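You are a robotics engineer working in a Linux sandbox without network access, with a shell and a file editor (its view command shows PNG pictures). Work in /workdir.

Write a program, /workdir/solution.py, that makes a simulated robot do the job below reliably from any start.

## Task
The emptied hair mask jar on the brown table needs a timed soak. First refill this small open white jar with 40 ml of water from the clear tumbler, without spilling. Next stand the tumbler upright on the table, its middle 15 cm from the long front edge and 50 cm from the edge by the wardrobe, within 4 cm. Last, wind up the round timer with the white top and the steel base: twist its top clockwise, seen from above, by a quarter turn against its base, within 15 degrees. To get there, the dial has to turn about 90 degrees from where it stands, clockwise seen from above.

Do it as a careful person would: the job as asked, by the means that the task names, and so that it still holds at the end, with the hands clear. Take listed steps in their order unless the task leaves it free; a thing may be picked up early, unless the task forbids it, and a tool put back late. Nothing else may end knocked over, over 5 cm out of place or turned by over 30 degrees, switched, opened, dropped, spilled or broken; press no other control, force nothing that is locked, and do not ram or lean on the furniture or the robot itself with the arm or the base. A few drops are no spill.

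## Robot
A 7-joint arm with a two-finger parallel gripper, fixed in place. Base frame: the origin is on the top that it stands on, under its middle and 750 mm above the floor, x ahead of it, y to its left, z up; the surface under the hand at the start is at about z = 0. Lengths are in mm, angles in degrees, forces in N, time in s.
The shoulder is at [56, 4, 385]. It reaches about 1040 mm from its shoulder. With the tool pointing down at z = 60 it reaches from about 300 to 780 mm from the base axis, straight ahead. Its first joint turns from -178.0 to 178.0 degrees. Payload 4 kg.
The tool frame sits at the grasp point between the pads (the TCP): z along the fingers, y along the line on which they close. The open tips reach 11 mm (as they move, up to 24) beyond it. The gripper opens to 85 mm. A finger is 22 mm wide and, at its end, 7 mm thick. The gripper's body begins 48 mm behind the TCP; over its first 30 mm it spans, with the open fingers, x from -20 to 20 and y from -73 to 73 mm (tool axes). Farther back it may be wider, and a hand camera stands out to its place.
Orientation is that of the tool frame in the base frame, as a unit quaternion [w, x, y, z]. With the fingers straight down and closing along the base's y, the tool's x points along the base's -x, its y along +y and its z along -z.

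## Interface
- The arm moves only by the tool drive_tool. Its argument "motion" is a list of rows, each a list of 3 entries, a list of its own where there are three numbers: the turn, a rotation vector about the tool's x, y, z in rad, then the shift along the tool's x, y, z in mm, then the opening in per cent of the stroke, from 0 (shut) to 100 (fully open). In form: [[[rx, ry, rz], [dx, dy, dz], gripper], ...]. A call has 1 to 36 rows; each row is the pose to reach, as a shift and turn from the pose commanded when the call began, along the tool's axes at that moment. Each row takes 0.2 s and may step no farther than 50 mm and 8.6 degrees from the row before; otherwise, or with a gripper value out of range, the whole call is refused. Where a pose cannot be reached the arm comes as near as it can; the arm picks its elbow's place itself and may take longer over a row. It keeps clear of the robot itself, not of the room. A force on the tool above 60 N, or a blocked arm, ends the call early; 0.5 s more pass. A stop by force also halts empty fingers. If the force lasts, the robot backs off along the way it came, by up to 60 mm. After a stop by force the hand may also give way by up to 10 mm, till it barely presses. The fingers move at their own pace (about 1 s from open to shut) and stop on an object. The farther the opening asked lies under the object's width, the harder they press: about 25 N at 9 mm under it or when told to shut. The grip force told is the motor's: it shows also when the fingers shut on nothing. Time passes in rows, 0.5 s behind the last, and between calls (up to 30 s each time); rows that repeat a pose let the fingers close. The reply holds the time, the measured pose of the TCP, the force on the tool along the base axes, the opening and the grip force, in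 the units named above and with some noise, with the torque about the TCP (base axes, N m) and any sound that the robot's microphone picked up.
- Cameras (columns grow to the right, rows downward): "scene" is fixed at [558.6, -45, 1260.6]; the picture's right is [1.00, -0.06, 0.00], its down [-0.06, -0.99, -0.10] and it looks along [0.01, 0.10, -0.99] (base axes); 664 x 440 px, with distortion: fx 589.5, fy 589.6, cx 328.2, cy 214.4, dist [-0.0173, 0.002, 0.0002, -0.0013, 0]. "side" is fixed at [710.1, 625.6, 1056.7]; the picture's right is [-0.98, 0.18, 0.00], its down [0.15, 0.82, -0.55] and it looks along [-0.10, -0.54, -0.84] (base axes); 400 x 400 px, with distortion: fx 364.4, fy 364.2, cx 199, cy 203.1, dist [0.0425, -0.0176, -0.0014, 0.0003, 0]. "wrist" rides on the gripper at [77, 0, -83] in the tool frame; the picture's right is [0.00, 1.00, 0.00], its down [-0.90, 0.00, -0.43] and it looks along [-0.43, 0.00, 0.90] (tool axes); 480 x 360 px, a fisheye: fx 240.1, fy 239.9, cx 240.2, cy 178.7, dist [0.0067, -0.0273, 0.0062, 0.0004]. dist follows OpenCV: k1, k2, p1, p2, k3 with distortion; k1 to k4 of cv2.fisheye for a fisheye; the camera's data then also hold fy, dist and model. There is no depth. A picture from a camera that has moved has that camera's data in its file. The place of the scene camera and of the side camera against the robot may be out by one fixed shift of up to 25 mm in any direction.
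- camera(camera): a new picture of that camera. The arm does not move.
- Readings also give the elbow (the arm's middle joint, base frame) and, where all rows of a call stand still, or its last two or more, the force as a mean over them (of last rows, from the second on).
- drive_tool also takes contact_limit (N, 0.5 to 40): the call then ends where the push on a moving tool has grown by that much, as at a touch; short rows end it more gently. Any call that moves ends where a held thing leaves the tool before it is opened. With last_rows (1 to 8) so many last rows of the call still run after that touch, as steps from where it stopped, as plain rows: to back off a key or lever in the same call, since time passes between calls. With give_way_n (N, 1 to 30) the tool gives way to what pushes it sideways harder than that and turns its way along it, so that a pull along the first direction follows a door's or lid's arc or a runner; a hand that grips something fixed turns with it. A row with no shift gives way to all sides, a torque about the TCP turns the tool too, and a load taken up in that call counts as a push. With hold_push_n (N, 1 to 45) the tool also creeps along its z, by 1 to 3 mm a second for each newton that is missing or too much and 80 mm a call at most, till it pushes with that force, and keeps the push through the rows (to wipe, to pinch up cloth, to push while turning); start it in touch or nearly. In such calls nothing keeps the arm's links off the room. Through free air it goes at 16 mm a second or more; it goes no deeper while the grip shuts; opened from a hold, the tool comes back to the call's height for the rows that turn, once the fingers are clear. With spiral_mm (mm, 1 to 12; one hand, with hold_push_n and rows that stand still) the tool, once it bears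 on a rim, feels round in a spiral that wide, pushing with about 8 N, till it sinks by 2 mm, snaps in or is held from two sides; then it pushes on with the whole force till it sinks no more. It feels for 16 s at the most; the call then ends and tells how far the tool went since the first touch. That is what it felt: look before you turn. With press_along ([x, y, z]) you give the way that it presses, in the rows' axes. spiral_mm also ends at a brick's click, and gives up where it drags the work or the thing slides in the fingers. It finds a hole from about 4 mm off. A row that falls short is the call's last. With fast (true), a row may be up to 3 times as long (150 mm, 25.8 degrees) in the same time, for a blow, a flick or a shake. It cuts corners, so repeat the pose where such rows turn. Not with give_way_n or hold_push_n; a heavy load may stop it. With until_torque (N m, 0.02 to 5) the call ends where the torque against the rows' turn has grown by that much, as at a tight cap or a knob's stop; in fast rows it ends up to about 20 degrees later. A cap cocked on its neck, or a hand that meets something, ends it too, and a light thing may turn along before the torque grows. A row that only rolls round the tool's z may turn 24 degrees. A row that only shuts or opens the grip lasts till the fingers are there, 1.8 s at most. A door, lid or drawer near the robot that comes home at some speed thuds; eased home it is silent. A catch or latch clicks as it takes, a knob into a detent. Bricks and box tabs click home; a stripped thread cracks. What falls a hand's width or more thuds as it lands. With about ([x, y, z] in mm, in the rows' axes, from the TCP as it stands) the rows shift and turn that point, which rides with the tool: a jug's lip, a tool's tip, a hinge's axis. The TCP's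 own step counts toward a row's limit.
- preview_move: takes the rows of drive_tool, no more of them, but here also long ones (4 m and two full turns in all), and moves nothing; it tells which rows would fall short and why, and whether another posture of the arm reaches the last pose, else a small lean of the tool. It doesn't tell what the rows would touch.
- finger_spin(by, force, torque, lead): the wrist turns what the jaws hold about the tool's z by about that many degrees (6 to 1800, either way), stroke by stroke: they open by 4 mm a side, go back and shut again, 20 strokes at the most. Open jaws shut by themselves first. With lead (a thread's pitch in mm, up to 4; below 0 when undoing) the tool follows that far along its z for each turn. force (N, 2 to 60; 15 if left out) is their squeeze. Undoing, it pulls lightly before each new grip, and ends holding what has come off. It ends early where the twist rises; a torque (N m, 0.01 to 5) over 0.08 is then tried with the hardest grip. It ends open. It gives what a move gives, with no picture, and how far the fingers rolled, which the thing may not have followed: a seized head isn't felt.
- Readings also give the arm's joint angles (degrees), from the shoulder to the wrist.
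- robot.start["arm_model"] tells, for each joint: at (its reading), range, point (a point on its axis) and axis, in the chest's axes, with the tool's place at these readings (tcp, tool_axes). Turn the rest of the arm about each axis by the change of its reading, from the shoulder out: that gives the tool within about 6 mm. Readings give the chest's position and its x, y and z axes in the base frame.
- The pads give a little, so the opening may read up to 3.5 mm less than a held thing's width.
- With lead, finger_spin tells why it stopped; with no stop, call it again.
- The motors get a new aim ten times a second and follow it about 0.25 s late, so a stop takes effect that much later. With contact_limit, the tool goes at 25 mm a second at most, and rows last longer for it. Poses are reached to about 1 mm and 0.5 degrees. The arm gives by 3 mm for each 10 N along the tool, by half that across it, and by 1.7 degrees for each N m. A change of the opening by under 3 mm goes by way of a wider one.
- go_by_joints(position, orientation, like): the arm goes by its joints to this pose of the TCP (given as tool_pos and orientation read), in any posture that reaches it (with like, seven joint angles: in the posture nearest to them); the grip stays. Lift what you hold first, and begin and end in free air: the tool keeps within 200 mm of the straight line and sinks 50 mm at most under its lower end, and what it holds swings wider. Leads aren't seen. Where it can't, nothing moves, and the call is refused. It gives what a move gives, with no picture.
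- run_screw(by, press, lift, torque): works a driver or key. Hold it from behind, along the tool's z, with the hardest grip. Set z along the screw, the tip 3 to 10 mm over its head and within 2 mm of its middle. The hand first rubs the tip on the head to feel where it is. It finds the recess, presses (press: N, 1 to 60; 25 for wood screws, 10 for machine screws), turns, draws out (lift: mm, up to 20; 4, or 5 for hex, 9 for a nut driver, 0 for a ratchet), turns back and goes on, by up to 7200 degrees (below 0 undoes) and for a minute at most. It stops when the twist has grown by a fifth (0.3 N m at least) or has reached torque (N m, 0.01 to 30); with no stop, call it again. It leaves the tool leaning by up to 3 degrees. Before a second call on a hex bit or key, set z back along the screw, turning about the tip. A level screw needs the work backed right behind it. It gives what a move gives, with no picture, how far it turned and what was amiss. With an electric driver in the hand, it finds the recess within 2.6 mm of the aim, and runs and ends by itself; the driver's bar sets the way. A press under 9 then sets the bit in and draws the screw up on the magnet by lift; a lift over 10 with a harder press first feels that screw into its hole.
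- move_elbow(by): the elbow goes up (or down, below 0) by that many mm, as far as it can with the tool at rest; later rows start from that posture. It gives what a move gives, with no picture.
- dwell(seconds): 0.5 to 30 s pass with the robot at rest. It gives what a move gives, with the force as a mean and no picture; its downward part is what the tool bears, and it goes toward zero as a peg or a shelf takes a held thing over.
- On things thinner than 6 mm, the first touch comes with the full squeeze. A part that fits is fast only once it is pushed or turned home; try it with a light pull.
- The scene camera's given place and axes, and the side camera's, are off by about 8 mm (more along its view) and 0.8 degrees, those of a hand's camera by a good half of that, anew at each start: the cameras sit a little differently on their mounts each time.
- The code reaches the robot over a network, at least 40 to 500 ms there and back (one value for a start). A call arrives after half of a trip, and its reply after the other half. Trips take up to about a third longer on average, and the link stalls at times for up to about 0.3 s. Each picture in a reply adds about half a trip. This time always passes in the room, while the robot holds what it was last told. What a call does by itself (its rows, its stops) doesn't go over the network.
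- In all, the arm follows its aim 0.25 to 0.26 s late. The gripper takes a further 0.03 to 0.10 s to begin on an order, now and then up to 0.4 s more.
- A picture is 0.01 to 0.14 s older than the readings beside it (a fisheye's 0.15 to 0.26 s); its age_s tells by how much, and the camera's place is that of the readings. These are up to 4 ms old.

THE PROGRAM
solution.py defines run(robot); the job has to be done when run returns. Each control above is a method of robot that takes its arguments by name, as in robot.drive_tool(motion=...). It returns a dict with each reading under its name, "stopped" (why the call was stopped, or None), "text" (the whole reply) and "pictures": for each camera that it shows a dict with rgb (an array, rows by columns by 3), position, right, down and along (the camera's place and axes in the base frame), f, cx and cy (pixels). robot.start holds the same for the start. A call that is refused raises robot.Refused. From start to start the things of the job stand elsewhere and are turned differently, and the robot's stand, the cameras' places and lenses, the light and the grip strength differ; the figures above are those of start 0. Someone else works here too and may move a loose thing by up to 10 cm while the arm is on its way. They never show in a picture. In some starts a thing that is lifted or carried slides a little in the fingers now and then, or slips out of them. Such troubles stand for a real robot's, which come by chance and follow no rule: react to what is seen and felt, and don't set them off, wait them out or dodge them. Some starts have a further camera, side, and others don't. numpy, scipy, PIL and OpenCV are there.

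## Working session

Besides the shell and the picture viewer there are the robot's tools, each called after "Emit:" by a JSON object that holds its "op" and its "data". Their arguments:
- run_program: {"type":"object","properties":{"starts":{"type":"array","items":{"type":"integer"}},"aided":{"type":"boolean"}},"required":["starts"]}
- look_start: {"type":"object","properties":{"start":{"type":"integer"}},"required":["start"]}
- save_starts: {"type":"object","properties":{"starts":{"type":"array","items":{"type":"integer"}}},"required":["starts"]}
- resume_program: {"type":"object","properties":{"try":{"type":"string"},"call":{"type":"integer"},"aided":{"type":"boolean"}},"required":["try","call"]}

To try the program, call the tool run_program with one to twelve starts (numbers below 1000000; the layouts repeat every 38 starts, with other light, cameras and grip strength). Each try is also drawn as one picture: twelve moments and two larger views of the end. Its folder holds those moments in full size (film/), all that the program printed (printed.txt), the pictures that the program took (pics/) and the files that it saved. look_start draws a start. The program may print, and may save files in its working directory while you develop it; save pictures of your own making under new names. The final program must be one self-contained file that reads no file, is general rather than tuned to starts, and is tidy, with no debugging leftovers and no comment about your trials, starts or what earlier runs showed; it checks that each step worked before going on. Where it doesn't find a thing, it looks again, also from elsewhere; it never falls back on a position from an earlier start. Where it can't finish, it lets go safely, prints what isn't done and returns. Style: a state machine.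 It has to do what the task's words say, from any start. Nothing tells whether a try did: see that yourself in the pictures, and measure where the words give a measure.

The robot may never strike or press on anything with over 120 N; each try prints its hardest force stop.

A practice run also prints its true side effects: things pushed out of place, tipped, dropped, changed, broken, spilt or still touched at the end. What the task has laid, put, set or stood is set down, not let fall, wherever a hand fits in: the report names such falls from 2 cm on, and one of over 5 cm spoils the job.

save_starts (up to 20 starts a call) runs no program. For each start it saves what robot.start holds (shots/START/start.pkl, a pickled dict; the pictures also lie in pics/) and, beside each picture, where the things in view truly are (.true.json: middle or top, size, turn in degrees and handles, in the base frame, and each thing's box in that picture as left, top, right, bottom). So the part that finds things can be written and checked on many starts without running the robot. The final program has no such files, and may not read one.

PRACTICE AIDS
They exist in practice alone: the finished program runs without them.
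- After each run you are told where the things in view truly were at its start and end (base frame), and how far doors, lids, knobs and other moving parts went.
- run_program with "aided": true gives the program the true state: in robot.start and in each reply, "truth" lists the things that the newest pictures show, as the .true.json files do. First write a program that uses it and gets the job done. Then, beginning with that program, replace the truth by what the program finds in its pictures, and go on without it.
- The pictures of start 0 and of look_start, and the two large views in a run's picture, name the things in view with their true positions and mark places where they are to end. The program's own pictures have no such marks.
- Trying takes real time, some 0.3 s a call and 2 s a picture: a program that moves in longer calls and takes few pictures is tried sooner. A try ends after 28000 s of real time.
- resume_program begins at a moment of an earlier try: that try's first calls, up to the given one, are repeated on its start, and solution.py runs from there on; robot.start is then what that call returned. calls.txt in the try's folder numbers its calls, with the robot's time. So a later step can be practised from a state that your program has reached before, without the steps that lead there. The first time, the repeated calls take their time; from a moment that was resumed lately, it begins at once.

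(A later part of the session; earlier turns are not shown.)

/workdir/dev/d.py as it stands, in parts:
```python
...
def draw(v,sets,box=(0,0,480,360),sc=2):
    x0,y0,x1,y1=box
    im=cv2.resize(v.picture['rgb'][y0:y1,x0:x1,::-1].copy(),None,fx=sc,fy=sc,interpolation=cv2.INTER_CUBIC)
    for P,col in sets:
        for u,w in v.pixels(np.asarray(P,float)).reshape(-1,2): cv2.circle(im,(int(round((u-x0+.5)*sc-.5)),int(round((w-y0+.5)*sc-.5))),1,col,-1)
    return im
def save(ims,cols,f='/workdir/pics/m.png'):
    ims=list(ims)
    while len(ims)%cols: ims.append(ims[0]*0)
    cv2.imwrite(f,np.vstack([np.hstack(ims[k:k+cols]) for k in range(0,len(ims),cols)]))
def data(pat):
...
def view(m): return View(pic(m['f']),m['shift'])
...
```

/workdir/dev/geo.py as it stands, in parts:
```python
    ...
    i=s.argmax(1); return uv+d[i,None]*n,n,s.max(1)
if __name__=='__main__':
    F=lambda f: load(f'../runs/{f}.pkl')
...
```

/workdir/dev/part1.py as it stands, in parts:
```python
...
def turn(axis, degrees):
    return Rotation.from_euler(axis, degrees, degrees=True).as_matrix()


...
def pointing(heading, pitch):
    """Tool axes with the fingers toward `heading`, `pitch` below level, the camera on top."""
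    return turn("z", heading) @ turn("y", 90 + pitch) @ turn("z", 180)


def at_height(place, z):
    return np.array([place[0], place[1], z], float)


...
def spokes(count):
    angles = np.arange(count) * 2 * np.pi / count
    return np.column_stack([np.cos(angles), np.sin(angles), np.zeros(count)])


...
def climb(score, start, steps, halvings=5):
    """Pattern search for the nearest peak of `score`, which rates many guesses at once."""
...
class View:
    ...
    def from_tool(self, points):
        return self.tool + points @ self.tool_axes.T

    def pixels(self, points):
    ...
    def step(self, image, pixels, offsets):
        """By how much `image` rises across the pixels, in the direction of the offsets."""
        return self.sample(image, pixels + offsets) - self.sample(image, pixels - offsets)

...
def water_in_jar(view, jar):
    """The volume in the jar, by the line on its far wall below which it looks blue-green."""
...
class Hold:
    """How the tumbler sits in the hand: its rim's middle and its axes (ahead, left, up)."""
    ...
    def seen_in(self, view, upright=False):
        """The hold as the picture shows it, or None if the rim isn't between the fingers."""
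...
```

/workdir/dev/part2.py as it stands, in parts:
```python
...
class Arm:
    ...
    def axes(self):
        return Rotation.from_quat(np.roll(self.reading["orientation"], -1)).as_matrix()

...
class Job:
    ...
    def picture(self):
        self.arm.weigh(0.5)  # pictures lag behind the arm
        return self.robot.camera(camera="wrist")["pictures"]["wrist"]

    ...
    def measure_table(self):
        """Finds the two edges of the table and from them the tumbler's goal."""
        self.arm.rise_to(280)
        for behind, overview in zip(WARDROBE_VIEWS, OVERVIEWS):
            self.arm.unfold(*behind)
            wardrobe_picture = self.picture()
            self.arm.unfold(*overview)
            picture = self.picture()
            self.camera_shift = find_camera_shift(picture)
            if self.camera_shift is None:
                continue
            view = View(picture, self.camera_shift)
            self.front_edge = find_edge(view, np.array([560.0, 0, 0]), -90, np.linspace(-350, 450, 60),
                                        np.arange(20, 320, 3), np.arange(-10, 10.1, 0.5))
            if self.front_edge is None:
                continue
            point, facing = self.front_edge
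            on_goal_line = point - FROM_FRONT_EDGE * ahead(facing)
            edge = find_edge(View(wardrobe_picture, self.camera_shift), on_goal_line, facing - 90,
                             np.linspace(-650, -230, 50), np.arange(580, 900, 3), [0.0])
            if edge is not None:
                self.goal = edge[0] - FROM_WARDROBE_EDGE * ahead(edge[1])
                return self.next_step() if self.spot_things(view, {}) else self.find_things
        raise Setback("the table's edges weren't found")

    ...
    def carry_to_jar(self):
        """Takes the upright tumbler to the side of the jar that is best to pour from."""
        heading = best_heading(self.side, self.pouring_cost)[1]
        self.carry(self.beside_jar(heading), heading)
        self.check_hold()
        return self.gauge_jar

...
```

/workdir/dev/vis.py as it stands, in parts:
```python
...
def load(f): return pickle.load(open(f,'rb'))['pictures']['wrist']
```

View /workdir/pics/m.png

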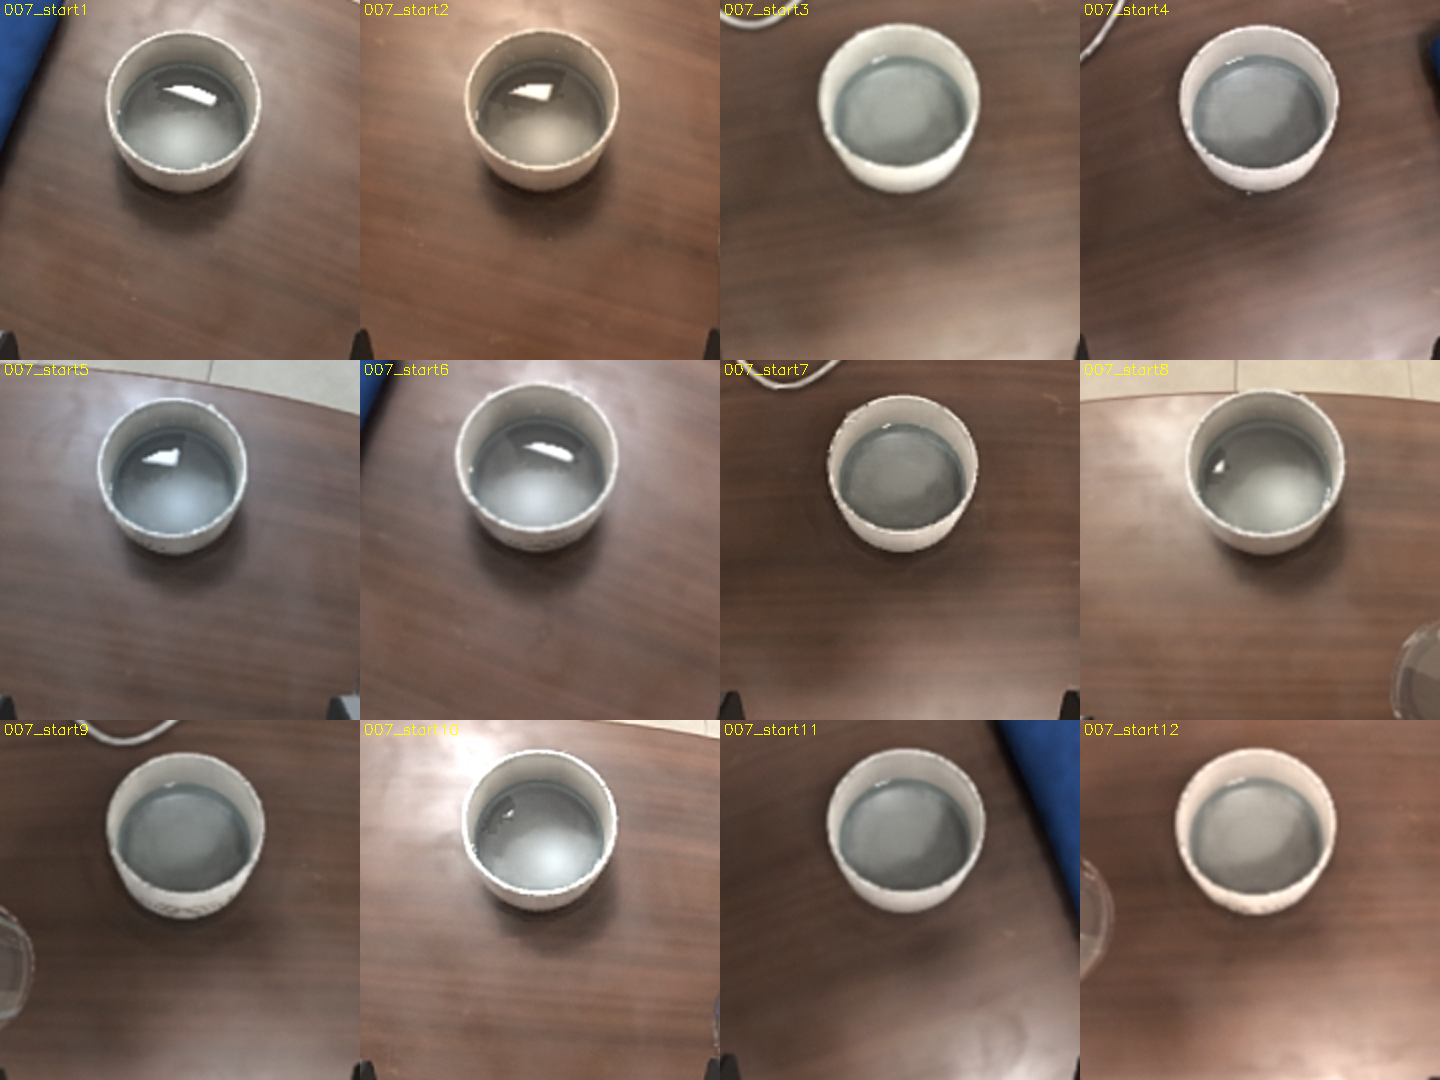

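```bash
cd /workdir/dev; cat > jg.py <<'E'
from d import *
from scipy.optimize import least_squares
def edges(v,img,c,r,dirs,span,sign,sm=0.5):
    t=np.arange(-span,span,0.05); P=c+(r+t)[:,None,None]*dirs
    g=gaussian_filter1d(map_coordinates(img,v.pixels(P)[...,::-1].transpose(2,0,1),order=3),sm/0.05,axis=0,order=1,mode='nearest')
    g=abs(g) if sign==0 else g*sign
    k=g.argmax(0); return P[k,np.arange(len(dirs))],g.max(0)
def onplane(v,P,z): d=P-v.eye; return v.eye+d*((z-v.eye[2])/d[:,2:])
def rimfit(v,j,H=49.5):
    g=v.picture['rgb'].astype(float).min(2); S=spokes(90); c=at_height(j,H); away=(j-v.eye)*[1,1,0]; away/=np.linalg.norm(away)
    for span in(4,2,1.5):
        Po,_=edges(v,g,c,31,S[S@away>-0.45],span,-1,.3); Pi,_=edges(v,g,c,29,S[S@away<-0.5],span,1,.3)
        f=least_squares(lambda x:np.linalg.norm(Po[:,:2]-x[:2],axis=1)-x[2],[*c[:2],31],loss='cauchy',f_scale=.2); c=np.array([*f.x[:2],H])
    return c,f.x[2],np.median(np.linalg.norm((Pi-c)[:,:2],axis=1)),away
if __name__=='__main__':
  for m in data('007*'):
    if m['state'] in('gauge_jar','puddle'):
        v=view(m)
        if v.tool_axes[2,2]>-.7: continue
        j=m['T']['hai']*[1,1,0]; c,ro,ri,away=rimfit(v,j); S=spokes(90); vol=water_in_jar(v,at_height(c,0))
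        rgb=v.picture['rgb'].astype(float); ru=np.log(rgb[...,0]+12)-np.log(rgb[...,1]+12)
        out=[]
        for img,sg,sm in(((rgb.mean(2),0,.3),) if vol==0 else ((ru,1,1.),(np.log(rgb[...,0]+12),1,.4))):
            x=np.array([9+vol/2.59 if vol else 8,28.3])
            for span in(3,2):
                P,_=edges(v,img,at_height(c,x[0]),x[1],S[S@away>-0.1],span,sg,sm)
                f=least_squares(lambda x:np.linalg.norm((onplane(v,P,x[0])-c)[:,:2],axis=1)-x[1],x,loss='cauchy',f_scale=.3); x=f.x
            out+=[x,np.median(abs(f.fun)).round(2)]
        print(m['run'][4:],m['state'][:3],(c-j)[:2].round(1),round(ro,2),round(ri,2),round(vol,1),*out)
E
python jg.py
```

```text
start1 gau [ 0.3 -0.9] 30.89 29.45 0.0 [ 3.08 30.64] 0.19
start1 gau [ 0.4 -0.6] 30.85 29.48 23.0 [13.51 30.66] 0.2 [13.58 30.46] 0.14
start1 gau [ 0.5 -0.4] 30.89 29.4 34.2 [18.34 30.45] 0.16 [17.83 30.46] 0.12
start1 pud [ 0.8 -0.6] 30.91 29.37 35.2 [18.24 30.37] 0.19 [18.12 30.28] 0.22
start2 gau [ 1.4 -1.7] 31.1 29.74 0.0 [ 3.58 30.84] 0.14
start2 gau [ 1.3 -1.9] 31.07 29.72 24.3 [15.28 30.19] 0.26 [15.01 30.39] 0.18
start2 gau [ 1.3 -1.6] 31.13 29.65 29.5 [15.68 30.73] 0.26 [17.07 30.19] 0.14
start2 gau [ 1.4 -1.8] 31.05 29.63 39.3 [20.95 30.25] 0.16 [19.96 30.46] 0.08
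start2 pud [ 1.4 -2.2] 31.13 29.67 40.6 [21.59 30.06] 0.28 [20.25 30.4 ] 0.13
start3 gau [2.3 0.5] 31.13 29.46 0.0 [ 1.29 31.51] 0.23
start3 gau [2.4 0.7] 31.11 29.34 8.0 [ 8.49 30.2 ] 0.12 [ 9.19 30.13] 0.12
start3 gau [2.3 0.5] 31.12 29.36 23.3 [14.44 30.29] 0.18 [13.97 30.44] 0.15
start3 gau [2.  0.8] 31.14 29.38 25.1 [15.3  30.27] 0.11 [15.08 30.29] 0.15
start3 gau [2.1 1. ] 31.15 29.35 37.5 [19.59 30.46] 0.13 [19.58 30.38] 0.15
start3 pud [2.3 1. ] 31.21 29.39 38.8 [20.21 30.13] 0.12 [20.19 30.14] 0.15
start4 gau [1.3 0.8] 30.96 29.45 0.0 [ 3.92 30.49] 0.18
start4 gau [1.3 0.6] 30.98 29.43 28.7 [16.61 30.2 ] 0.2 [15.24 30.74] 0.24
start4 gau [1.3 0.9] 31.05 29.57 39.3 [20.1  30.46] 0.16 [19.97 30.42] 0.16
start4 pud [1.1 1.1] 31.08 29.4 41.9 [20.32 30.41] 0.22 [19.87 30.48] 0.27
start5 gau [ 1.4 -0.3] 30.96 29.35 0.0 [ 1.51 31.29] 0.25
start5 gau [ 1.3 -0.4] 30.92 29.42 22.0 [13.83 30.16] 0.21 [13.94 30.31] 0.2
start5 gau [ 1.6 -0.5] 30.9 29.4 33.1 [17.62 30.31] 0.17 [17.61 30.27] 0.18
start5 pud [ 1.8 -0.5] 31.03 29.44 34.2 [17.81 30.27] 0.2 [19.54 29.7 ] 0.22
start6 gau [ 2.  -0.8] 31.12 29.64 0.0 [ 3.33 31.05] 0.26
start6 gau [ 2.  -0.8] 31.12 29.7 18.9 [13.08 30.28] 0.19 [13.25 30.37] 0.2
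start6 gau [ 2.2 -1.1] 31.22 29.72 23.5 [14.08 30.5 ] 0.21 [15.12 30.15] 0.23
start6 gau [ 2.1 -1.1] 31.17 29.68 29.2 [16.05 30.68] 0.17 [16.82 30.25] 0.13
start6 pud [ 2.3 -1.1] 31.24 29.65 31.6 [16.92 30.35] 0.18 [17.45 30.16] 0.17
start7 gau [-0.6  0.8] 30.95 29.52 0.0 [ 1.86 31.15] 0.32
start7 gau [-0.7  0.8] 30.88 29.63 18.9 [12.65 30.22] 0.14 [11.56 30.57] 0.17
start7 gau [-0.5  0.7] 30.98 29.33 25.1 [14.44 30.5 ] 0.09 [14.25 30.39] 0.11
start7 gau [-0.7  0.6] 30.91 29.56 35.7 [18.58 30.45] 0.13 [18.25 30.43] 0.09
start7 pud [-0.8  0.9] 31.13 29.4 38.8 [19.66 30.27] 0.13 [19.14 30.35] 0.14
start8 gau [1.  0.1] 30.96 29.35 0.0 [ 2.78 30.81] 0.18
start8 gau [1.4 0.2] 30.98 29.35 23.5 [15.08 30.04] 0.24 [14.72 30.2 ] 0.26
start8 gau [1.1 0.4] 31.1 29.25 38.6 [19.82 30.51] 0.18 [19.92 30.29] 0.2
start8 pud [1.  0.1] 31.09 29.33 39.1 [20.27 30.36] 0.24 [19.3  30.58] 0.2
start9 gau [-1.8 -1.2] 30.78 28.97 0.0 [ 1.81 30.97] 0.24
start9 gau [-1.8 -1.1] 30.76 29.0 18.1 [12.85 30.02] 0.17 [11.48 30.75] 0.12
start9 gau [-1.9 -1.2] 30.76 29.11 37.5 [19.4  30.45] 0.12 [19.06 30.46] 0.1
start9 pud [-1.7 -1.4] 30.98 28.94 39.9 [19.77 30.32] 0.11 [20.36 30.1 ] 0.1
start10 gau [ 1.2 -1.4] 31.01 29.68 0.0 [ 3.24 30.98] 0.32
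start10 gau [ 1.3 -1.2] 31.03 29.74 22.5 [13.81 30.43] 0.2 [12.56 30.72] 0.24
start10 gau [ 1.5 -1.2] 31.08 29.65 32.9 [17.39 30.52] 0.22 [17.23 30.4 ] 0.2
start10 pud [ 1.9 -1.5] 31.18 29.33 35.2 [17.85 30.39] 0.14 [18.47 30.12] 0.12
start11 gau [0.5 1.2] 31.14 29.67 0.0 [ 2.77 31.03] 0.21
start11 gau [0.6 1.1] 31.17 29.62 21.5 [13.23 30.37] 0.12 [12.69 30.74] 0.1
start11 gau [0.5 1. ] 31.12 29.6 36.7 [19.91 30.13] 0.09 [19.26 30.31] 0.05
start11 pud [0.6 1.4] 31.25 29.45 39.3 [19.65 30.29] 0.13 [19.56 30.25] 0.1
start12 gau [-1.1  0.4] 31.09 29.34 0.0 [ 3.97 30.22] 0.25
start12 gau [-0.9  0.5] 31.04 29.5 23.5 [14.02 30.2 ] 0.28 [12.22 30.88] 0.21
start12 gau [-1.   0.4] 31.06 29.52 29.2 [16.05 30.41] 0.22 [15.18 30.51] 0.26
start12 gau [-0.9  0.4] 31.09 29.47 37.3 [19.14 30.41] 0.25 [18.78 30.4 ] 0.21
start12 pud [-1.4  0.4] 31.24 29.25 40.1 [20.88 29.84] 0.17 [18.81 30.44] 0.22
```

```bash
cd /workdir/dev; cat > a.py <<'E'
from d import *
import itertools
ims=[]
for run,ms in itertools.groupby(data('007*'),lambda m:m['run']):
    ms=list(ms); a=view(ms[1]); b=view([m for m in ms if m['state']=='find_things'][0]); c=view([m for m in ms if m['state']=='puddle'][0]); j=ms[1]['T']['hai']*[1,1,0]
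    if run[9:] not in('1','3','7','9','11','12'): continue
    g=np.arange(-110,110,.9); P=j+np.stack([*np.meshgrid(g,-g),0*g*g[:,None]],-1)
    col=[]
    for v in(a,b,c):
        px=v.pixels(P).astype(np.float32); im=cv2.remap(v.picture['rgb'][...,::-1],px[...,0],px[...,1],cv2.INTER_CUBIC).astype(float)
        col.append(np.clip((im/np.median(im,(0,1))-1)*250+128,0,255).astype(np.uint8))
    im=np.vstack(col); cv2.putText(im,run,(3,14),0,.5,(0,255,255),1); ims.append(im)
save(ims,6)
E
python a.py
```

```text
(no output)
```

View /workdir/pics/m.png

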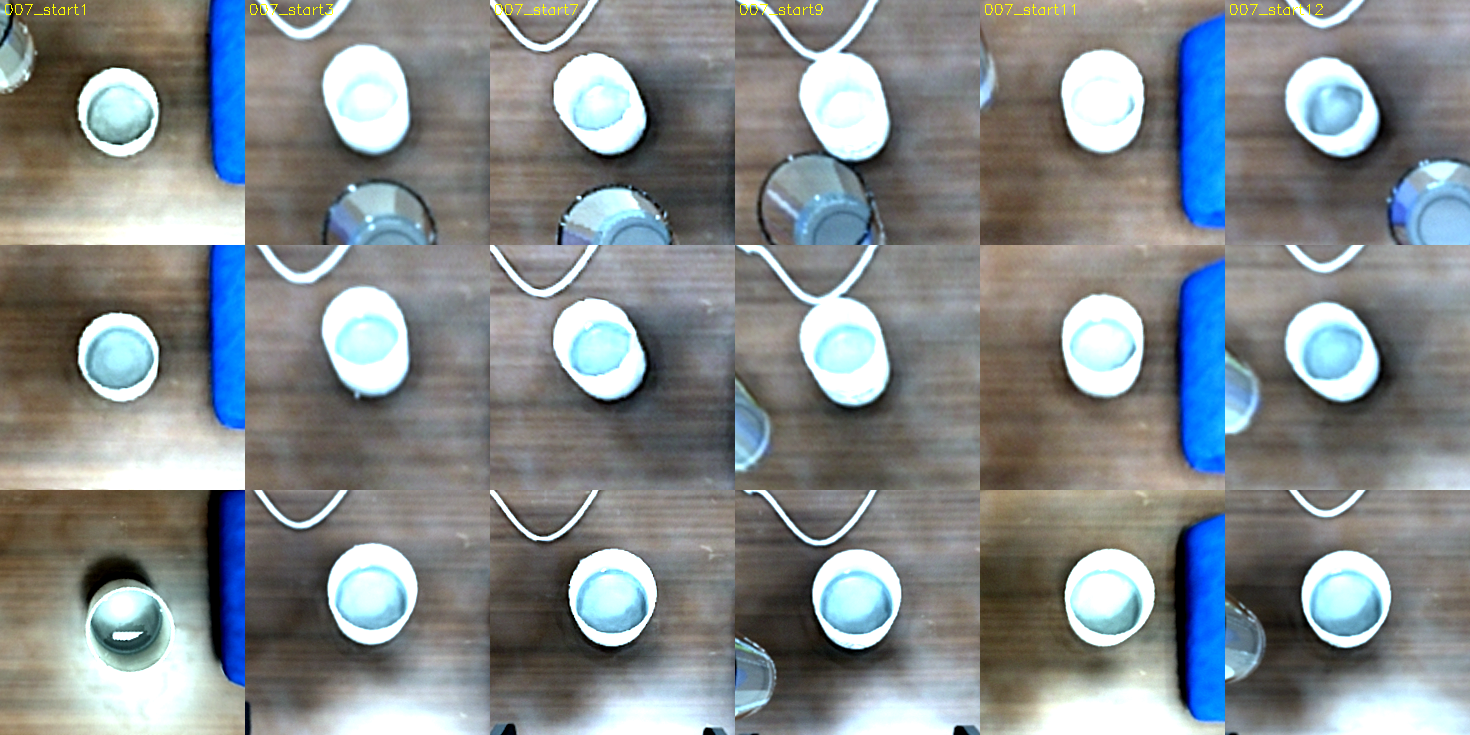

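```bash
cd /workdir/dev; cat > a.py <<'E'
from d import *
import itertools
for run,ms in itertools.groupby(data('007*'),lambda m:m['run']):
    o=[]; A=None
    for m in ms:
        if m['state'] in('grasp_tumbler',) or m['hold']:
            v=view(m); 
            if m['state']=='grasp_tumbler':
                l=-v.tool_axes[:,1]; A=v.tool_axes.T@turn('z',np.degrees(np.arctan2(-l[0],l[1])))
            up=v.tool_axes@A[:,2]; c=(v.tool_axes@A).T@(m['T']['tum']-v.tool)
            o.append(f"{m['state'][:2]}({c[0]:.0f},{c[2]:.0f})w{m['width']:.1f} {m['truth']['tumbler']['tilt']-np.degrees(np.arccos(min(up[2],1))):.1f}")
    print(run[9:],' | '.join(o))
E
python a.py; sed -n '/PIC 6 /,/PIC 12 /p' ../runs/007_start3/printed.txt | cut -c1-125 | grep -v "fit find\|WEIGH\|_weigh"
```

```text
1 gr(1,-3)w74.5 -0.6 | ca(1,-3)w74.5 -0.6 | ga(2,-3)w74.5 0.3 | ga(2,-3)w74.5 -0.1 | ga(2,-3)w74.5 -0.0 | ga(1,-3)w74.5 -0.4 | pl(1,-3)w74.5 -0.7
2 gr(2,-2)w76.1 0.0 | ca(2,-1)w76.1 0.0 | ga(3,-2)w76.1 0.3 | ga(2,-1)w76.1 0.2 | ga(2,-2)w76.1 -0.2 | ga(2,-2)w76.1 -0.7 | ga(3,-1)w76.1 1.0 | pl(1,-19)w77.8 1.0
3 gr(4,-4)w75.9 0.0 | ca(5,-4)w75.9 0.0 | ga(5,-3)w75.9 -0.3 | ga(7,-3)w75.9 -7.1 | ga(8,-2)w75.9 -7.3 | ga(11,-2)w75.1 -12.1 | ga(11,-2)w74.9 -15.0 | ga(10,-2)w74.9 15.0 | pl(9,-3)w74.6 12.0
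4 gr(5,-3)w75.4 0.0 | ca(5,-4)w75.4 0.0 | ga(5,-4)w75.4 -0.2 | ga(5,-3)w75.4 -0.1 | ga(5,-4)w75.4 -0.9 | ga(5,-3)w75.4 1.0 | pl(5,-4)w75.1 1.0
5 gr(4,-1)w75.5 -0.6 | ca(4,-1)w75.5 -0.4 | ga(4,-0)w75.5 0.0 | ga(5,0)w75.5 -0.1 | ga(4,-0)w75.5 0.0 | ga(5,-1)w75.5 0.8 | pl(4,0)w75.5 1.0
6 gr(3,-3)w75.4 0.0 | ca(3,-2)w75.4 0.0 | ga(4,-2)w75.4 -0.5 | ga(4,-2)w75.4 -0.3 | ga(7,-2)w75.0 -3.6 | ga(6,-3)w75.0 -3.9 | ga(11,-3)w74.2 6.0 | pl(12,-3)w74.2 6.0
7 gr(4,-2)w75.0 0.0 | ca(4,-3)w75.0 0.0 | ga(7,-2)w74.2 -0.9 | ga(7,-3)w74.2 -0.8 | ga(8,-2)w74.2 -4.8 | ga(9,-2)w74.2 -5.0 | ga(7,-2)w74.2 5.0 | pl(7,-2)w74.2 4.4
8 gr(5,-2)w74.0 -0.7 | ca(5,-2)w74.0 -0.5 | ga(5,-2)w74.0 0.2 | ga(6,-1)w74.0 -0.3 | ga(5,-2)w74.0 0.1 | ga(5,-2)w74.0 -0.5 | pl(5,-2)w74.0 -0.6
9 gr(7,-3)w75.9 0.0 | ca(7,-3)w75.9 -0.5 | ga(7,-2)w75.9 0.1 | ga(8,-2)w75.9 -0.1 | ga(8,-2)w75.9 0.1 | ga(8,-3)w75.9 0.0 | pl(7,-3)w75.9 0.0
10 gr(2,-1)w75.1 0.0 | ca(2,-1)w75.1 0.0 | ga(3,-1)w75.1 -0.2 | ga(4,-0)w75.1 -0.0 | ga(4,-1)w75.1 -0.9 | ga(3,-1)w75.1 0.0 | pl(3,-1)w75.1 0.0
11 gr(4,-3)w74.8 0.0 | ca(4,-4)w74.8 0.0 | ga(5,-3)w74.8 0.0 | ga(5,-2)w74.8 -0.1 | ga(5,-2)w74.8 -0.7 | ga(5,-3)w74.3 0.0 | pl(5,-1)w74.3 1.0
12 gr(4,-3)w74.6 -0.6 | ca(4,-3)w74.6 -0.1 | ga(4,-3)w74.6 0.3 | ga(5,-2)w74.6 -3.8 | ga(6,-3)w74.6 -4.1 | ga(7,-2)w74.6 -6.0 | ga(6,-2)w74.6 5.5 | pl(6,-3)w74.6 2.4
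22 PIC 6 carry_to_jar ('tumb', 526, 3, 62, 0) ('hair', 537, 92, 25, 0) ('dial', 770, 40, 103, 0.0)
   fit seen_in [ 41.1   1.  -10.6   0.8  -0.6] 0.54
   fit seen_in [ 41.5   1.1 -11.    0.    0. ] 0.53
25 gauge_jar/gauge_jar/move t=109.4 [521.8, -3.0, 86.8] F [-0.3, -0.3, -3.2] w 75.9 40.8 q [-43, 62, -47, 104, 38, 33, 62]
27 PIC 7 gauge_jar ('tumb', 522, -2, 81, 49) ('hair', 537, 92, 25, 0) ('dial', 770, 40, 103, 0.0)
   fit seen_in [41.4  0.9 -9.8 -0.4 -2.4] 0.6
   fit seen_in [ 41.5   0.4 -10.5   0.    0. ] 0.56
The jar holds 0.0 ml.
28 pour/move/follow t=113.8 [530.3, 36.3, 87.5] F [0.2, -0.2, -3.2] w 75.9 41.7 q [-33, 59, -43, 103, 38, 32, 54]
29 pour/follow/drive t=117.3 [528.6, 35.8, 87.5] F [-0.2, 1.0, -2.9] w 75.9 41.5 q [-34, 59, -43, 104, 38, 32, 55]
30 pour/weigh t=118.9 [528.8, 35.6, 87.7] F [0.09, 0.09, -3.13] w 75.9 40.6 q [-34, 59, -43, 104, 38, 32, 55]
31 gauge_jar/gauge_jar/move t=120.9 [521.3, -4.3, 88.0] F [0.3, -0.9, -2.9] w 75.9 40.8 q [-42, 61, -46, 103, 37, 34, 62]
33 PIC 8 gauge_jar ('tumb', 522, -2, 81, 43) ('hair', 537, 92, 25, 0) ('dial', 770, 40, 103, 0.0)
   fit seen_in [ 40.1  -0.5 -12.   -2.  -11. ] 0.59
   fit seen_in [ 42.7   0.4 -11.9   0.    0. ] 0.53
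The jar holds 8.0 ml.
34 pour/move/follow t=125.3 [530.0, 36.4, 85.5] F [-0.9, 0.1, -2.1] w 75.9 40.4 q [-29, 57, -40, 103, 38, 32, 51]
35 pour/follow/drive t=128.9 [529.1, 36.9, 88.4] F [0.2, -1.3, -2.2] w 75.9 40.6 q [-29, 56, -40, 103, 37, 33, 53]
36 pour/weigh t=130.5 [529.1, 36.7, 88.2] F [-0.13, 0.15, -3.13] w 75.9 40.7 q [-29, 56, -40, 103, 37, 33, 52]
37 gauge_jar/gauge_jar/move t=132.5 [522.3, -5.3, 85.3] F [1.2, -0.4, -3.4] w 75.9 40.5 q [-42, 61, -45, 103, 36, 33, 63]
39 PIC 9 gauge_jar ('tumb', 523, -2, 78, 43) ('hair', 537, 92, 25, 0) ('dial', 770, 40, 103, 0.0)
   fit seen_in [ 40.   -0.4 -12.   -1.6 -11.2] 0.58
   fit seen_in [ 42.7   0.4 -11.7   0.    0. ] 0.56
The jar holds 23.8 ml.
40 pour/move/follow t=137.5 [529.8, 37.7, 90.1] F [0.7, 0.2, -3.0] w 75.9 40.9 q [-21, 54, -35, 102, 40, 36, 46]
41 pour/follow/drive t=140.9 [530.4, 38.4, 88.7] F [-0.5, -0.5, -3.0] w 75.1 39.2 q [-20, 54, -34, 102, 40, 36, 45]
42 pour/weigh t=142.5 [530.4, 38.5, 88.6] F [0.13, -0.25, -2.97] w 75.1 39.7 q [-20, 54, -34, 102, 40, 36, 45]
43 gauge_jar/gauge_jar/move t=144.5 [521.8, -5.7, 85.2] F [0.4, -0.4, -3.0] w 75.1 38.8 q [-42, 61, -46, 103, 36, 33, 63]
45 PIC 10 gauge_jar ('tumb', 523, 0, 76, 38) ('hair', 537, 94, 25, 0) ('dial', 770, 40, 103, 0.0)
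   fit seen_in [ 40.7  -0.6 -13.3  -2.5 -15.1] 0.61
   fit seen_in [44.9  0.7 -5.8  0.   0. ] 0.46
The jar holds 27.2 ml.
46 pour/move/follow t=149.5 [527.5, 40.4, 96.8] F [0.0, -0.3, -2.9] w 75.1 38.9 q [-16, 52, -32, 101, 40, 39, 42]
47 pour/follow/drive t=152.9 [529.1, 39.5, 97.7] F [0.1, -0.7, -3.2] w 75.1 39.1 q [-15, 52, -31, 100, 39, 39, 43]
48 pour/weigh t=154.5 [529.2, 39.5, 97.6] F [-0.26, -0.02, -2.94] w 75.1 39.1 q [-15, 52, -31, 100, 39, 39, 43]
49 gauge_jar/gauge_jar/move t=156.7 [521.4, -7.4, 90.1] F [0.2, -0.6, -2.8] w 74.9 36.9 q [-42, 60, -45, 103, 34, 33, 65]
51 PIC 11 gauge_jar ('tumb', 522, -1, 81, 35) ('hair', 537, 94, 25, 0) ('dial', 770, 40, 103, 0.0)
   fit seen_in [ 38.9   0.6 -14.7  -0.9 -19.2] 0.65
   fit seen_in [45.9 -0.2 -2.7  0.   0. ] 0.43
The jar holds 38.3 ml.
52 gauge_jar/gauge_jar/right_tumbler t=162.9 [524.6, -11.6, 62.5] F [0.4, -0.1, -3.7] w 74.9 36.8 q [-69, 105, -69, 81, 23, 5
56 PIC 12 gauge_jar ('tumb', 526, -1, 61, 15) ('hair', 537, 94, 25, 0) ('dial', 770, 40, 103, 0.0)
```

```bash
cd /workdir/dev; cat > a.py <<'E'
from d import *
ims=[]
want={('1',5),('1',7),('2',12),('3',5),('3',11),('4',5)}
for m in data('007*'):
    if (m['run'][9:],m['i']) in want:
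        v=view(m); h=Hold(np.array([42.,0,-11.5]),pointing(0,20).T).seen_in(v)
        ims.append(draw(v,[(v.from_tool(h.rim+38.9*spokes(36)@h.axes.T),(0,255,0))],(110,90,370,320),2))
save(ims,3)
E
python a.py
```

```text
(no output)
```

View /workdir/pics/m.png

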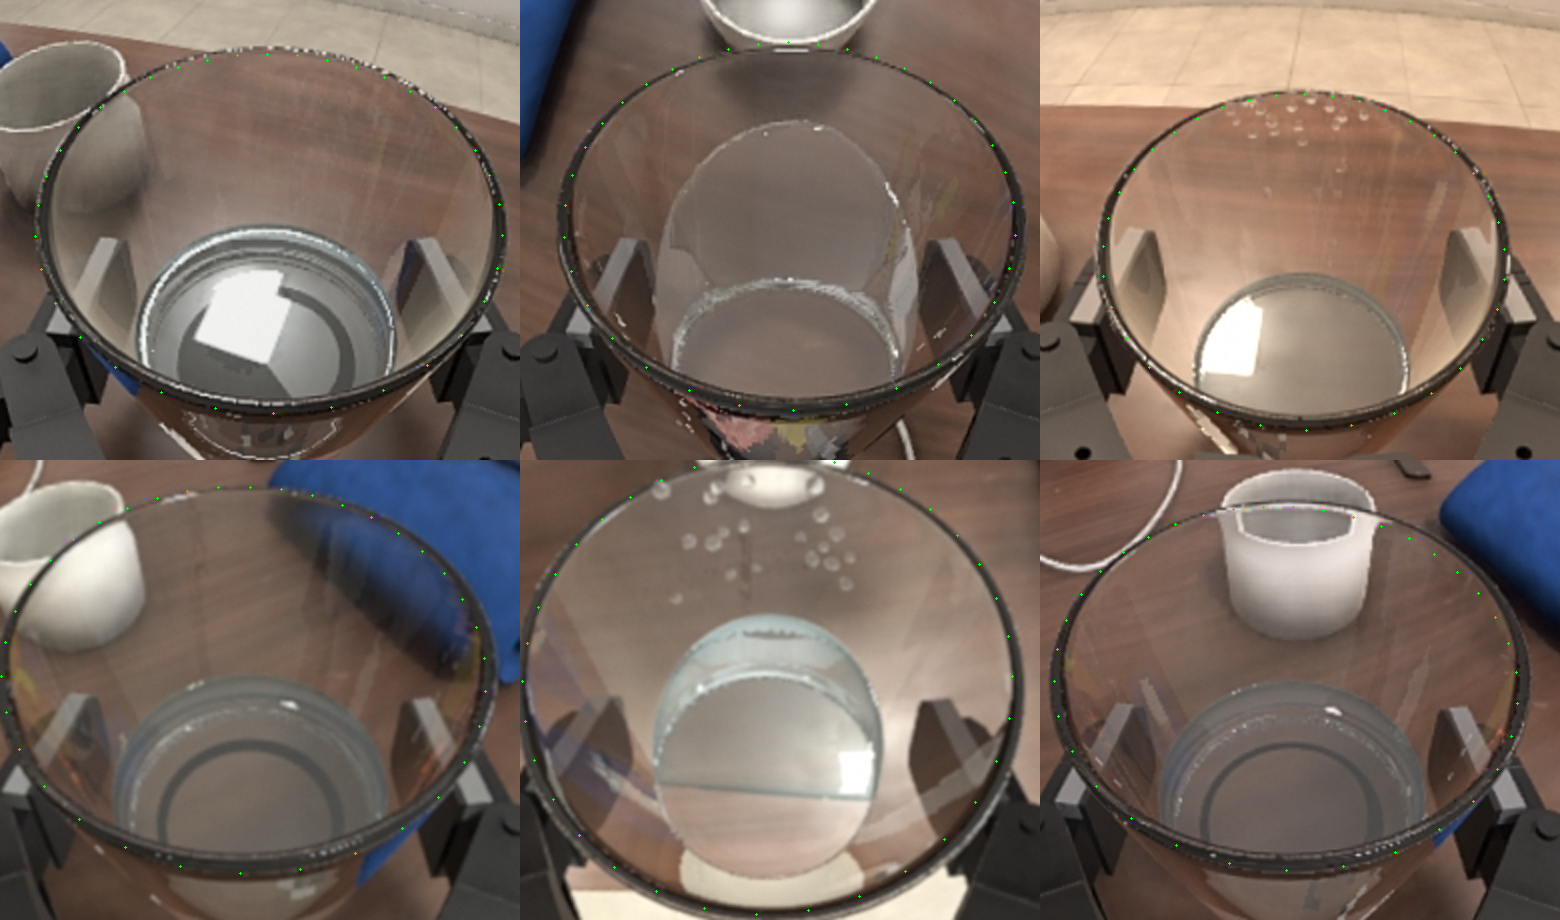

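```bash
cd /workdir/dev; cat > th.py <<'E'
from d import *
import itertools
def items(pat):
  I=[]
  for run,ms in itertools.groupby(data(pat),lambda m:m['run']):
    for m in ms:
        if m['state'] in('grasp_tumbler',) or m['hold']:
            v=view(m); 
            if m['state']=='grasp_tumbler':
                l=-v.tool_axes[:,1]; A=v.tool_axes.T@turn('z',np.degrees(np.arctan2(-l[0],l[1])))
            up=v.tool_axes@A[:,2]; nom=np.degrees(np.arccos(min(up[2],1))); t=m['truth']['tumbler']['tilt']
            e=t-nom if nom>25 else (-t if t>1 else 0)
            I.append((m,v,A,e))
  return I
def refine(h,v,R,img,ws,sc,outer=0):
    def tipped(p): return h.axes@Rotation.from_euler('xy',p[:,3:],degrees=True).as_matrix()
    def score(p):
        px,n=v.loop(v.from_tool(p[:,None,:3]+R*spokes(72)@tipped(p).transpose(0,2,1)))
        return sum(np.tanh(v.step(img,px,-w*n)/sc) for w in ws).mean(-1)/len(ws)
    p,q=climb(score,[*h.rim,0,0],(.6,.6,.6,1.5,1.5),4)
    return Hold(p[:3],tipped(p[None])[0]),q
from scipy.optimize import least_squares
def refine2(h,v,R,img,spans=(8,4,2.5)):
    p=np.array([*h.rim,0,0])
    def tipped(p): return h.axes@Rotation.from_euler('xy',p[3:],degrees=True).as_matrix()
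    def loop(p): return v.loop(v.from_tool(p[:3]+R*spokes(120)@tipped(p).T))
    for span in spans:
        px,n=loop(p); t=np.arange(-span,span+.01,.25)
        g=v.step(img,px+t[:,None,None]*n,-n); found=px+t[g.argmax(0)][:,None]*n
        f=least_squares(lambda p:((loop(p)[0]-found)*n).sum(1),p,loss='cauchy',f_scale=span/5); p=f.x
    return Hold(p[:3],tipped(p)),np.mean(abs(f.fun)<1)
if __name__=='__main__':
    I=items('007*')
    try: C=pickle.load(open('/tmp/coarse.pkl','rb'))
    except: C=[Hold(np.array([42.,0,-11.5]),A).seen_in(v) for m,v,A,e in I]; pickle.dump(C,open('/tmp/coarse.pkl','wb'))
    for R in (37.4,37.8):
      for op in(1,3,5):
        E=[]
        for (m,v,A,e),c in zip(I,C):
            h,q=refine2(c,v,R,cv2.morphologyEx(v.red,cv2.MORPH_OPEN,np.ones((op,op))))
            r=Rotation.from_matrix(A.T@h.axes).as_euler('xyz',degrees=True); mid=v.from_tool(h.rim-46.3*h.axes[:,2])
            E.append([r[0],r[1]-e,*((v.tool_axes@A).T@(mid-m['T']['tum'])),q])
        E=np.array(E); print(R,op,'mean',E.mean(0),'sd',E.std(0),'max',abs(E-E.mean(0)).max(0))
E
time python th.py
```

```text
37.4 1 mean [ 0.28 -2.72  1.67  0.38  0.2   0.72] sd [0.9  0.8  0.84 0.7  0.45 0.07] max [4.07 2.67 2.49 2.97 1.09 0.18]
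37.4 3 mean [ 0.26 -2.54  1.66  0.37  0.22  0.73] sd [0.86 0.8  0.81 0.69 0.44 0.07] max [3.85 3.15 2.01 2.91 1.09 0.16]
37.4 5 mean [ 0.33 -2.51  1.63  0.39  0.25  0.73] sd [0.88 0.79 0.79 0.71 0.44 0.08] max [4.03 2.26 1.98 2.88 1.13 0.2 ]
37.8 1 mean [ 0.35 -2.75  2.24  0.39 -0.34  0.71] sd [0.9  0.88 0.95 0.66 0.53 0.07] max [2.9  2.59 2.8  1.97 2.46 0.19]
37.8 3 mean [ 0.26 -2.58  2.25  0.37 -0.37  0.74] sd [0.87 0.72 0.82 0.7  0.46 0.08] max [3.99 2.09 2.05 2.97 1.16 0.15]
37.8 5 mean [ 0.32 -2.54  2.2   0.37 -0.31  0.73] sd [0.88 0.77 0.84 0.73 0.54 0.08] max [4.03 2.23 2.78 2.83 2.68 0.21]
real	1m47.917s
user	1m43.381s
sys	0m4.664s
```

```bash
cd /workdir/dev; cat > a.py <<'E'
from th import *
I=items('007*'); C=pickle.load(open('/tmp/coarse.pkl','rb')); cs=np.maximum(spokes(120)[:,:1],0)
for r0,dr,pw in((37,1.8,2),(37,2.5,2),(37.3,1.8,3),(37.3,2.5,3),(37.3,2,1.5)):
        E=[]
        for (m,v,A,e),c in zip(I,C):
            h,q=refine2(c,v,r0+dr*cs**pw,cv2.morphologyEx(v.red,cv2.MORPH_OPEN,np.ones((3,3))))
            r=Rotation.from_matrix(A.T@h.axes).as_euler('xyz',degrees=True); mid=v.from_tool(h.rim-46.3*h.axes[:,2])
            E.append([r[0],r[1]-e,*((v.tool_axes@A).T@(mid-m['T']['tum'])),q])
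        E=np.array(E); print(r0,dr,pw,'mean',E.mean(0),'sd',E.std(0),'max',abs(E-E.mean(0)).max(0))
for run,g in itertools.groupby(zip(I,E),lambda x:x[0][0]['run']): print(run,' '.join(f'{e[0]:.1f}/{e[1]:.1f}' for _,e in g))
E
python a.py
```

```text
37 1.8 2 mean [ 0.2  -1.22 -0.18  0.39  0.76  0.7 ] sd [1.07 1.1  1.03 0.75 0.5  0.08] max [4.47 3.66 2.79 3.28 1.35 0.21]
37 2.5 2 mean [ 0.3  -0.7  -0.64  0.44  0.76  0.69] sd [1.07 1.17 1.07 0.66 0.49 0.08] max [3.64 4.08 2.99 2.01 1.29 0.23]
37.3 1.8 3 mean [ 0.27 -1.48  0.51  0.43  0.39  0.69] sd [1.04 1.17 1.1  0.68 0.48 0.07] max [3.45 4.14 3.12 1.95 1.05 0.19]
37.3 2.5 3 mean [ 0.17 -1.18  0.21  0.41  0.41  0.66] sd [1.08 1.42 1.25 0.67 0.49 0.07] max [2.48 4.56 3.29 1.94 1.29 0.18]
37.3 2 1.5 mean [ 0.25 -0.99  0.08  0.43  0.23  0.71] sd [1.03 0.98 0.97 0.65 0.46 0.08] max [3.25 3.13 2.68 2.08 1.04 0.21]
007_start1 1.8/-0.7 0.5/-2.6 0.2/-0.3 0.1/-0.3 0.2/-0.3 0.9/-2.8 0.4/0.5
007_start2 0.3/-2.9 0.2/-1.8 -0.1/-1.1 -0.1/-1.3 0.1/-1.7 -1.0/-1.2 0.3/-3.1 0.2/-0.7
007_start3 -1.7/-2.0 -0.8/-1.7 1.5/-1.2 0.8/-0.3 0.8/-0.2 1.3/-0.9 1.9/0.8 2.0/0.1 2.5/0.4
007_start4 -0.5/-0.5 -0.3/-1.2 1.0/-0.1 1.8/-1.7 1.0/0.1 -0.4/-1.5 1.0/-2.0
007_start5 1.3/-1.4 1.0/-0.3 0.4/-0.6 0.5/-1.4 0.3/-3.1 1.9/-0.7 1.1/-0.7
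007_start6 2.2/0.1 1.4/-3.4 0.2/-0.1 0.2/-1.1 1.2/-0.5 1.2/-0.5 3.5/-1.1 -1.5/-1.0
007_start7 -0.9/-2.1 -0.7/-1.5 1.0/-1.6 0.9/-2.0 0.7/-0.8 0.7/-0.5 0.8/-1.1 1.1/-0.9
007_start8 -0.5/-2.1 -1.7/-0.2 -0.7/-1.0 -0.7/-0.5 -0.7/-1.0 -1.8/-0.0 -1.9/0.4
007_start9 -1.4/-0.3 -1.6/-0.7 -0.4/-0.7 -0.6/-1.0 -0.3/-1.3 -1.7/-0.8 -0.8/-1.5
007_start10 0.4/-3.6 0.3/-0.2 -0.1/-0.8 -0.2/-1.2 0.0/-0.6 0.1/-0.8 0.1/-0.6
007_start11 0.7/-1.6 -1.4/-2.1 -0.5/-1.9 -0.4/-2.3 -0.4/-1.9 -0.4/-2.0 -0.5/-1.5
007_start12 0.6/-0.8 0.3/2.1 0.6/-0.1 0.5/0.4 0.6/0.6 0.8/0.4 0.9/-0.2 1.3/-0.9
```

```bash
cd /workdir/dev; cat > a.py <<'E'
from th import *
I=items('007*'); C=pickle.load(open('/tmp/coarse.pkl','rb'))
def refine3(c,A,v,shape,img,spans=(8,4,2.5,2.5)):
    p=np.array([*c.rim,Rotation.from_matrix(A.T@c.axes).as_euler('xyz',degrees=True)[1]+2])
    def loop(p): return v.loop(v.from_tool(p[:3]+shape@(A@turn('y',p[3])).T))
    for span in spans:
        px,n=loop(p); t=np.arange(-span,span+.01,.25)
        g=gaussian_filter1d(v.step(img,px+t[:,None,None]*n,-n),SM,axis=1,mode='wrap'); found=px+t[g.argmax(0)][:,None]*n
        f=least_squares(lambda p:((loop(p)[0]-found)*n).sum(1),p,loss='cauchy',f_scale=span/4); p=f.x
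    return Hold(p[:3],A@turn('y',p[3])),np.mean(abs(f.fun)<1)
for a,b,o,SM in((38,36.5,1,.1),(38,36.5,1,1),(38,36.5,1,2),(38.2,36.7,.5,1.5)):
        E=[]
        for (m,v,A,e),c in zip(I,C):
            h,q=refine3(c,A,v,spokes(120)*[a,b,0]+[o,0,0],cv2.morphologyEx(v.red,cv2.MORPH_OPEN,np.ones((3,3))))
            r=Rotation.from_matrix(A.T@h.axes).as_euler('xyz',degrees=True); mid=v.from_tool(h.rim-46.3*h.axes[:,2])
            E.append([r[1]-e,*((v.tool_axes@A).T@(mid-m['T']['tum'])),q])
        E=np.array(E); print(a,b,o,SM,'mean',E.mean(0),'sd',E.std(0),'max',abs(E-E.mean(0)).max(0))
for run,g in itertools.groupby(zip(I,E),lambda x:x[0][0]['run']): print(run,' '.join(f'{e[0]:.1f}' for _,e in g))
E
python a.py
```

```text
38 36.5 1 0.1 mean [-0.1  -1.55  0.25  1.43  0.71] sd [1.01 0.84 0.68 0.4  0.09] max [3.68 2.68 2.28 0.85 0.31]
38 36.5 1 1 mean [-0.1  -1.51  0.28  1.37  0.73] sd [1.18 1.04 0.69 0.51 0.09] max [4.41 5.09 2.34 2.8  0.26]
38 36.5 1 2 mean [-0.02 -1.53  0.27  1.37  0.77] sd [1.22 1.05 0.7  0.49 0.09] max [4.47 4.55 2.37 2.42 0.23]
38.2 36.7 0.5 1.5 mean [-0.04 -0.77  0.25  1.11  0.75] sd [1.12 0.91 0.7  0.42 0.09] max [4.41 3.28 2.31 0.95 0.3 ]
007_start1 0.1 -0.9 0.7 0.7 0.8 -1.4 0.5
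007_start2 -0.0 0.7 -0.4 -0.5 -0.2 0.1 -1.2 0.3
007_start3 -1.7 -1.4 -0.6 1.2 1.3 0.8 2.6 1.8 1.3
007_start4 -0.1 -0.5 0.7 -1.5 -0.2 -0.6 0.1
007_start5 -0.2 1.0 0.1 -0.8 -1.5 0.2 0.5
007_start6 1.4 -4.5 0.6 0.1 0.1 0.4 0.2 -0.9
007_start7 -1.0 -0.9 -0.5 -1.2 0.1 0.4 -0.1 -0.3
007_start8 -0.4 -0.1 -0.1 0.4 -0.1 0.0 1.6
007_start9 -0.0 -0.2 0.4 0.1 -0.3 -0.5 -0.9
007_start10 -2.9 -0.5 0.0 -0.5 0.3 0.5 0.8
007_start11 -0.9 -1.7 -1.0 -1.3 -1.0 -1.3 -0.5
007_start12 0.2 0.6 4.3 1.7 1.6 1.5 1.1 -0.2
```

```bash
cd /workdir/dev; cat > a.py <<'E'
from th import *
I=items('007*'); C=pickle.load(open('/tmp/coarse.pkl','rb')); ims=[]
want={('1',5),('1',7),('2',12),('3',5),('3',11),('4',5),('6',6),('10',5),('12',7),('11',6),('9',8),('7',5)}
for (m,v,A,e),c in zip(I,C):
    if (m['run'][9:],m['i']) in want:
        h,q=refine2(c,v,37.6,cv2.morphologyEx(v.red,cv2.MORPH_OPEN,np.ones((3,3))))
        px,n=v.loop(v.from_tool(h.rim+37.6*np.roll(spokes(720),360,0)@h.axes.T)); t=np.arange(14,-14,-.25)
        P=(px+t[:,None,None]*n).astype(np.float32); im=cv2.remap(v.picture['rgb'][...,::-1],P[...,0],P[...,1],cv2.INTER_CUBIC)
        im=(255*(im/255)**.7).astype(np.uint8); im[56,::20]=(0,255,0); im[0]=0; cv2.putText(im,m['run'][9:]+'.'+str(m['i']),(3,14),0,.5,(0,255,255),1); ims.append(im)
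save(ims,2)
E
python a.py
```

```text
(no output)
```

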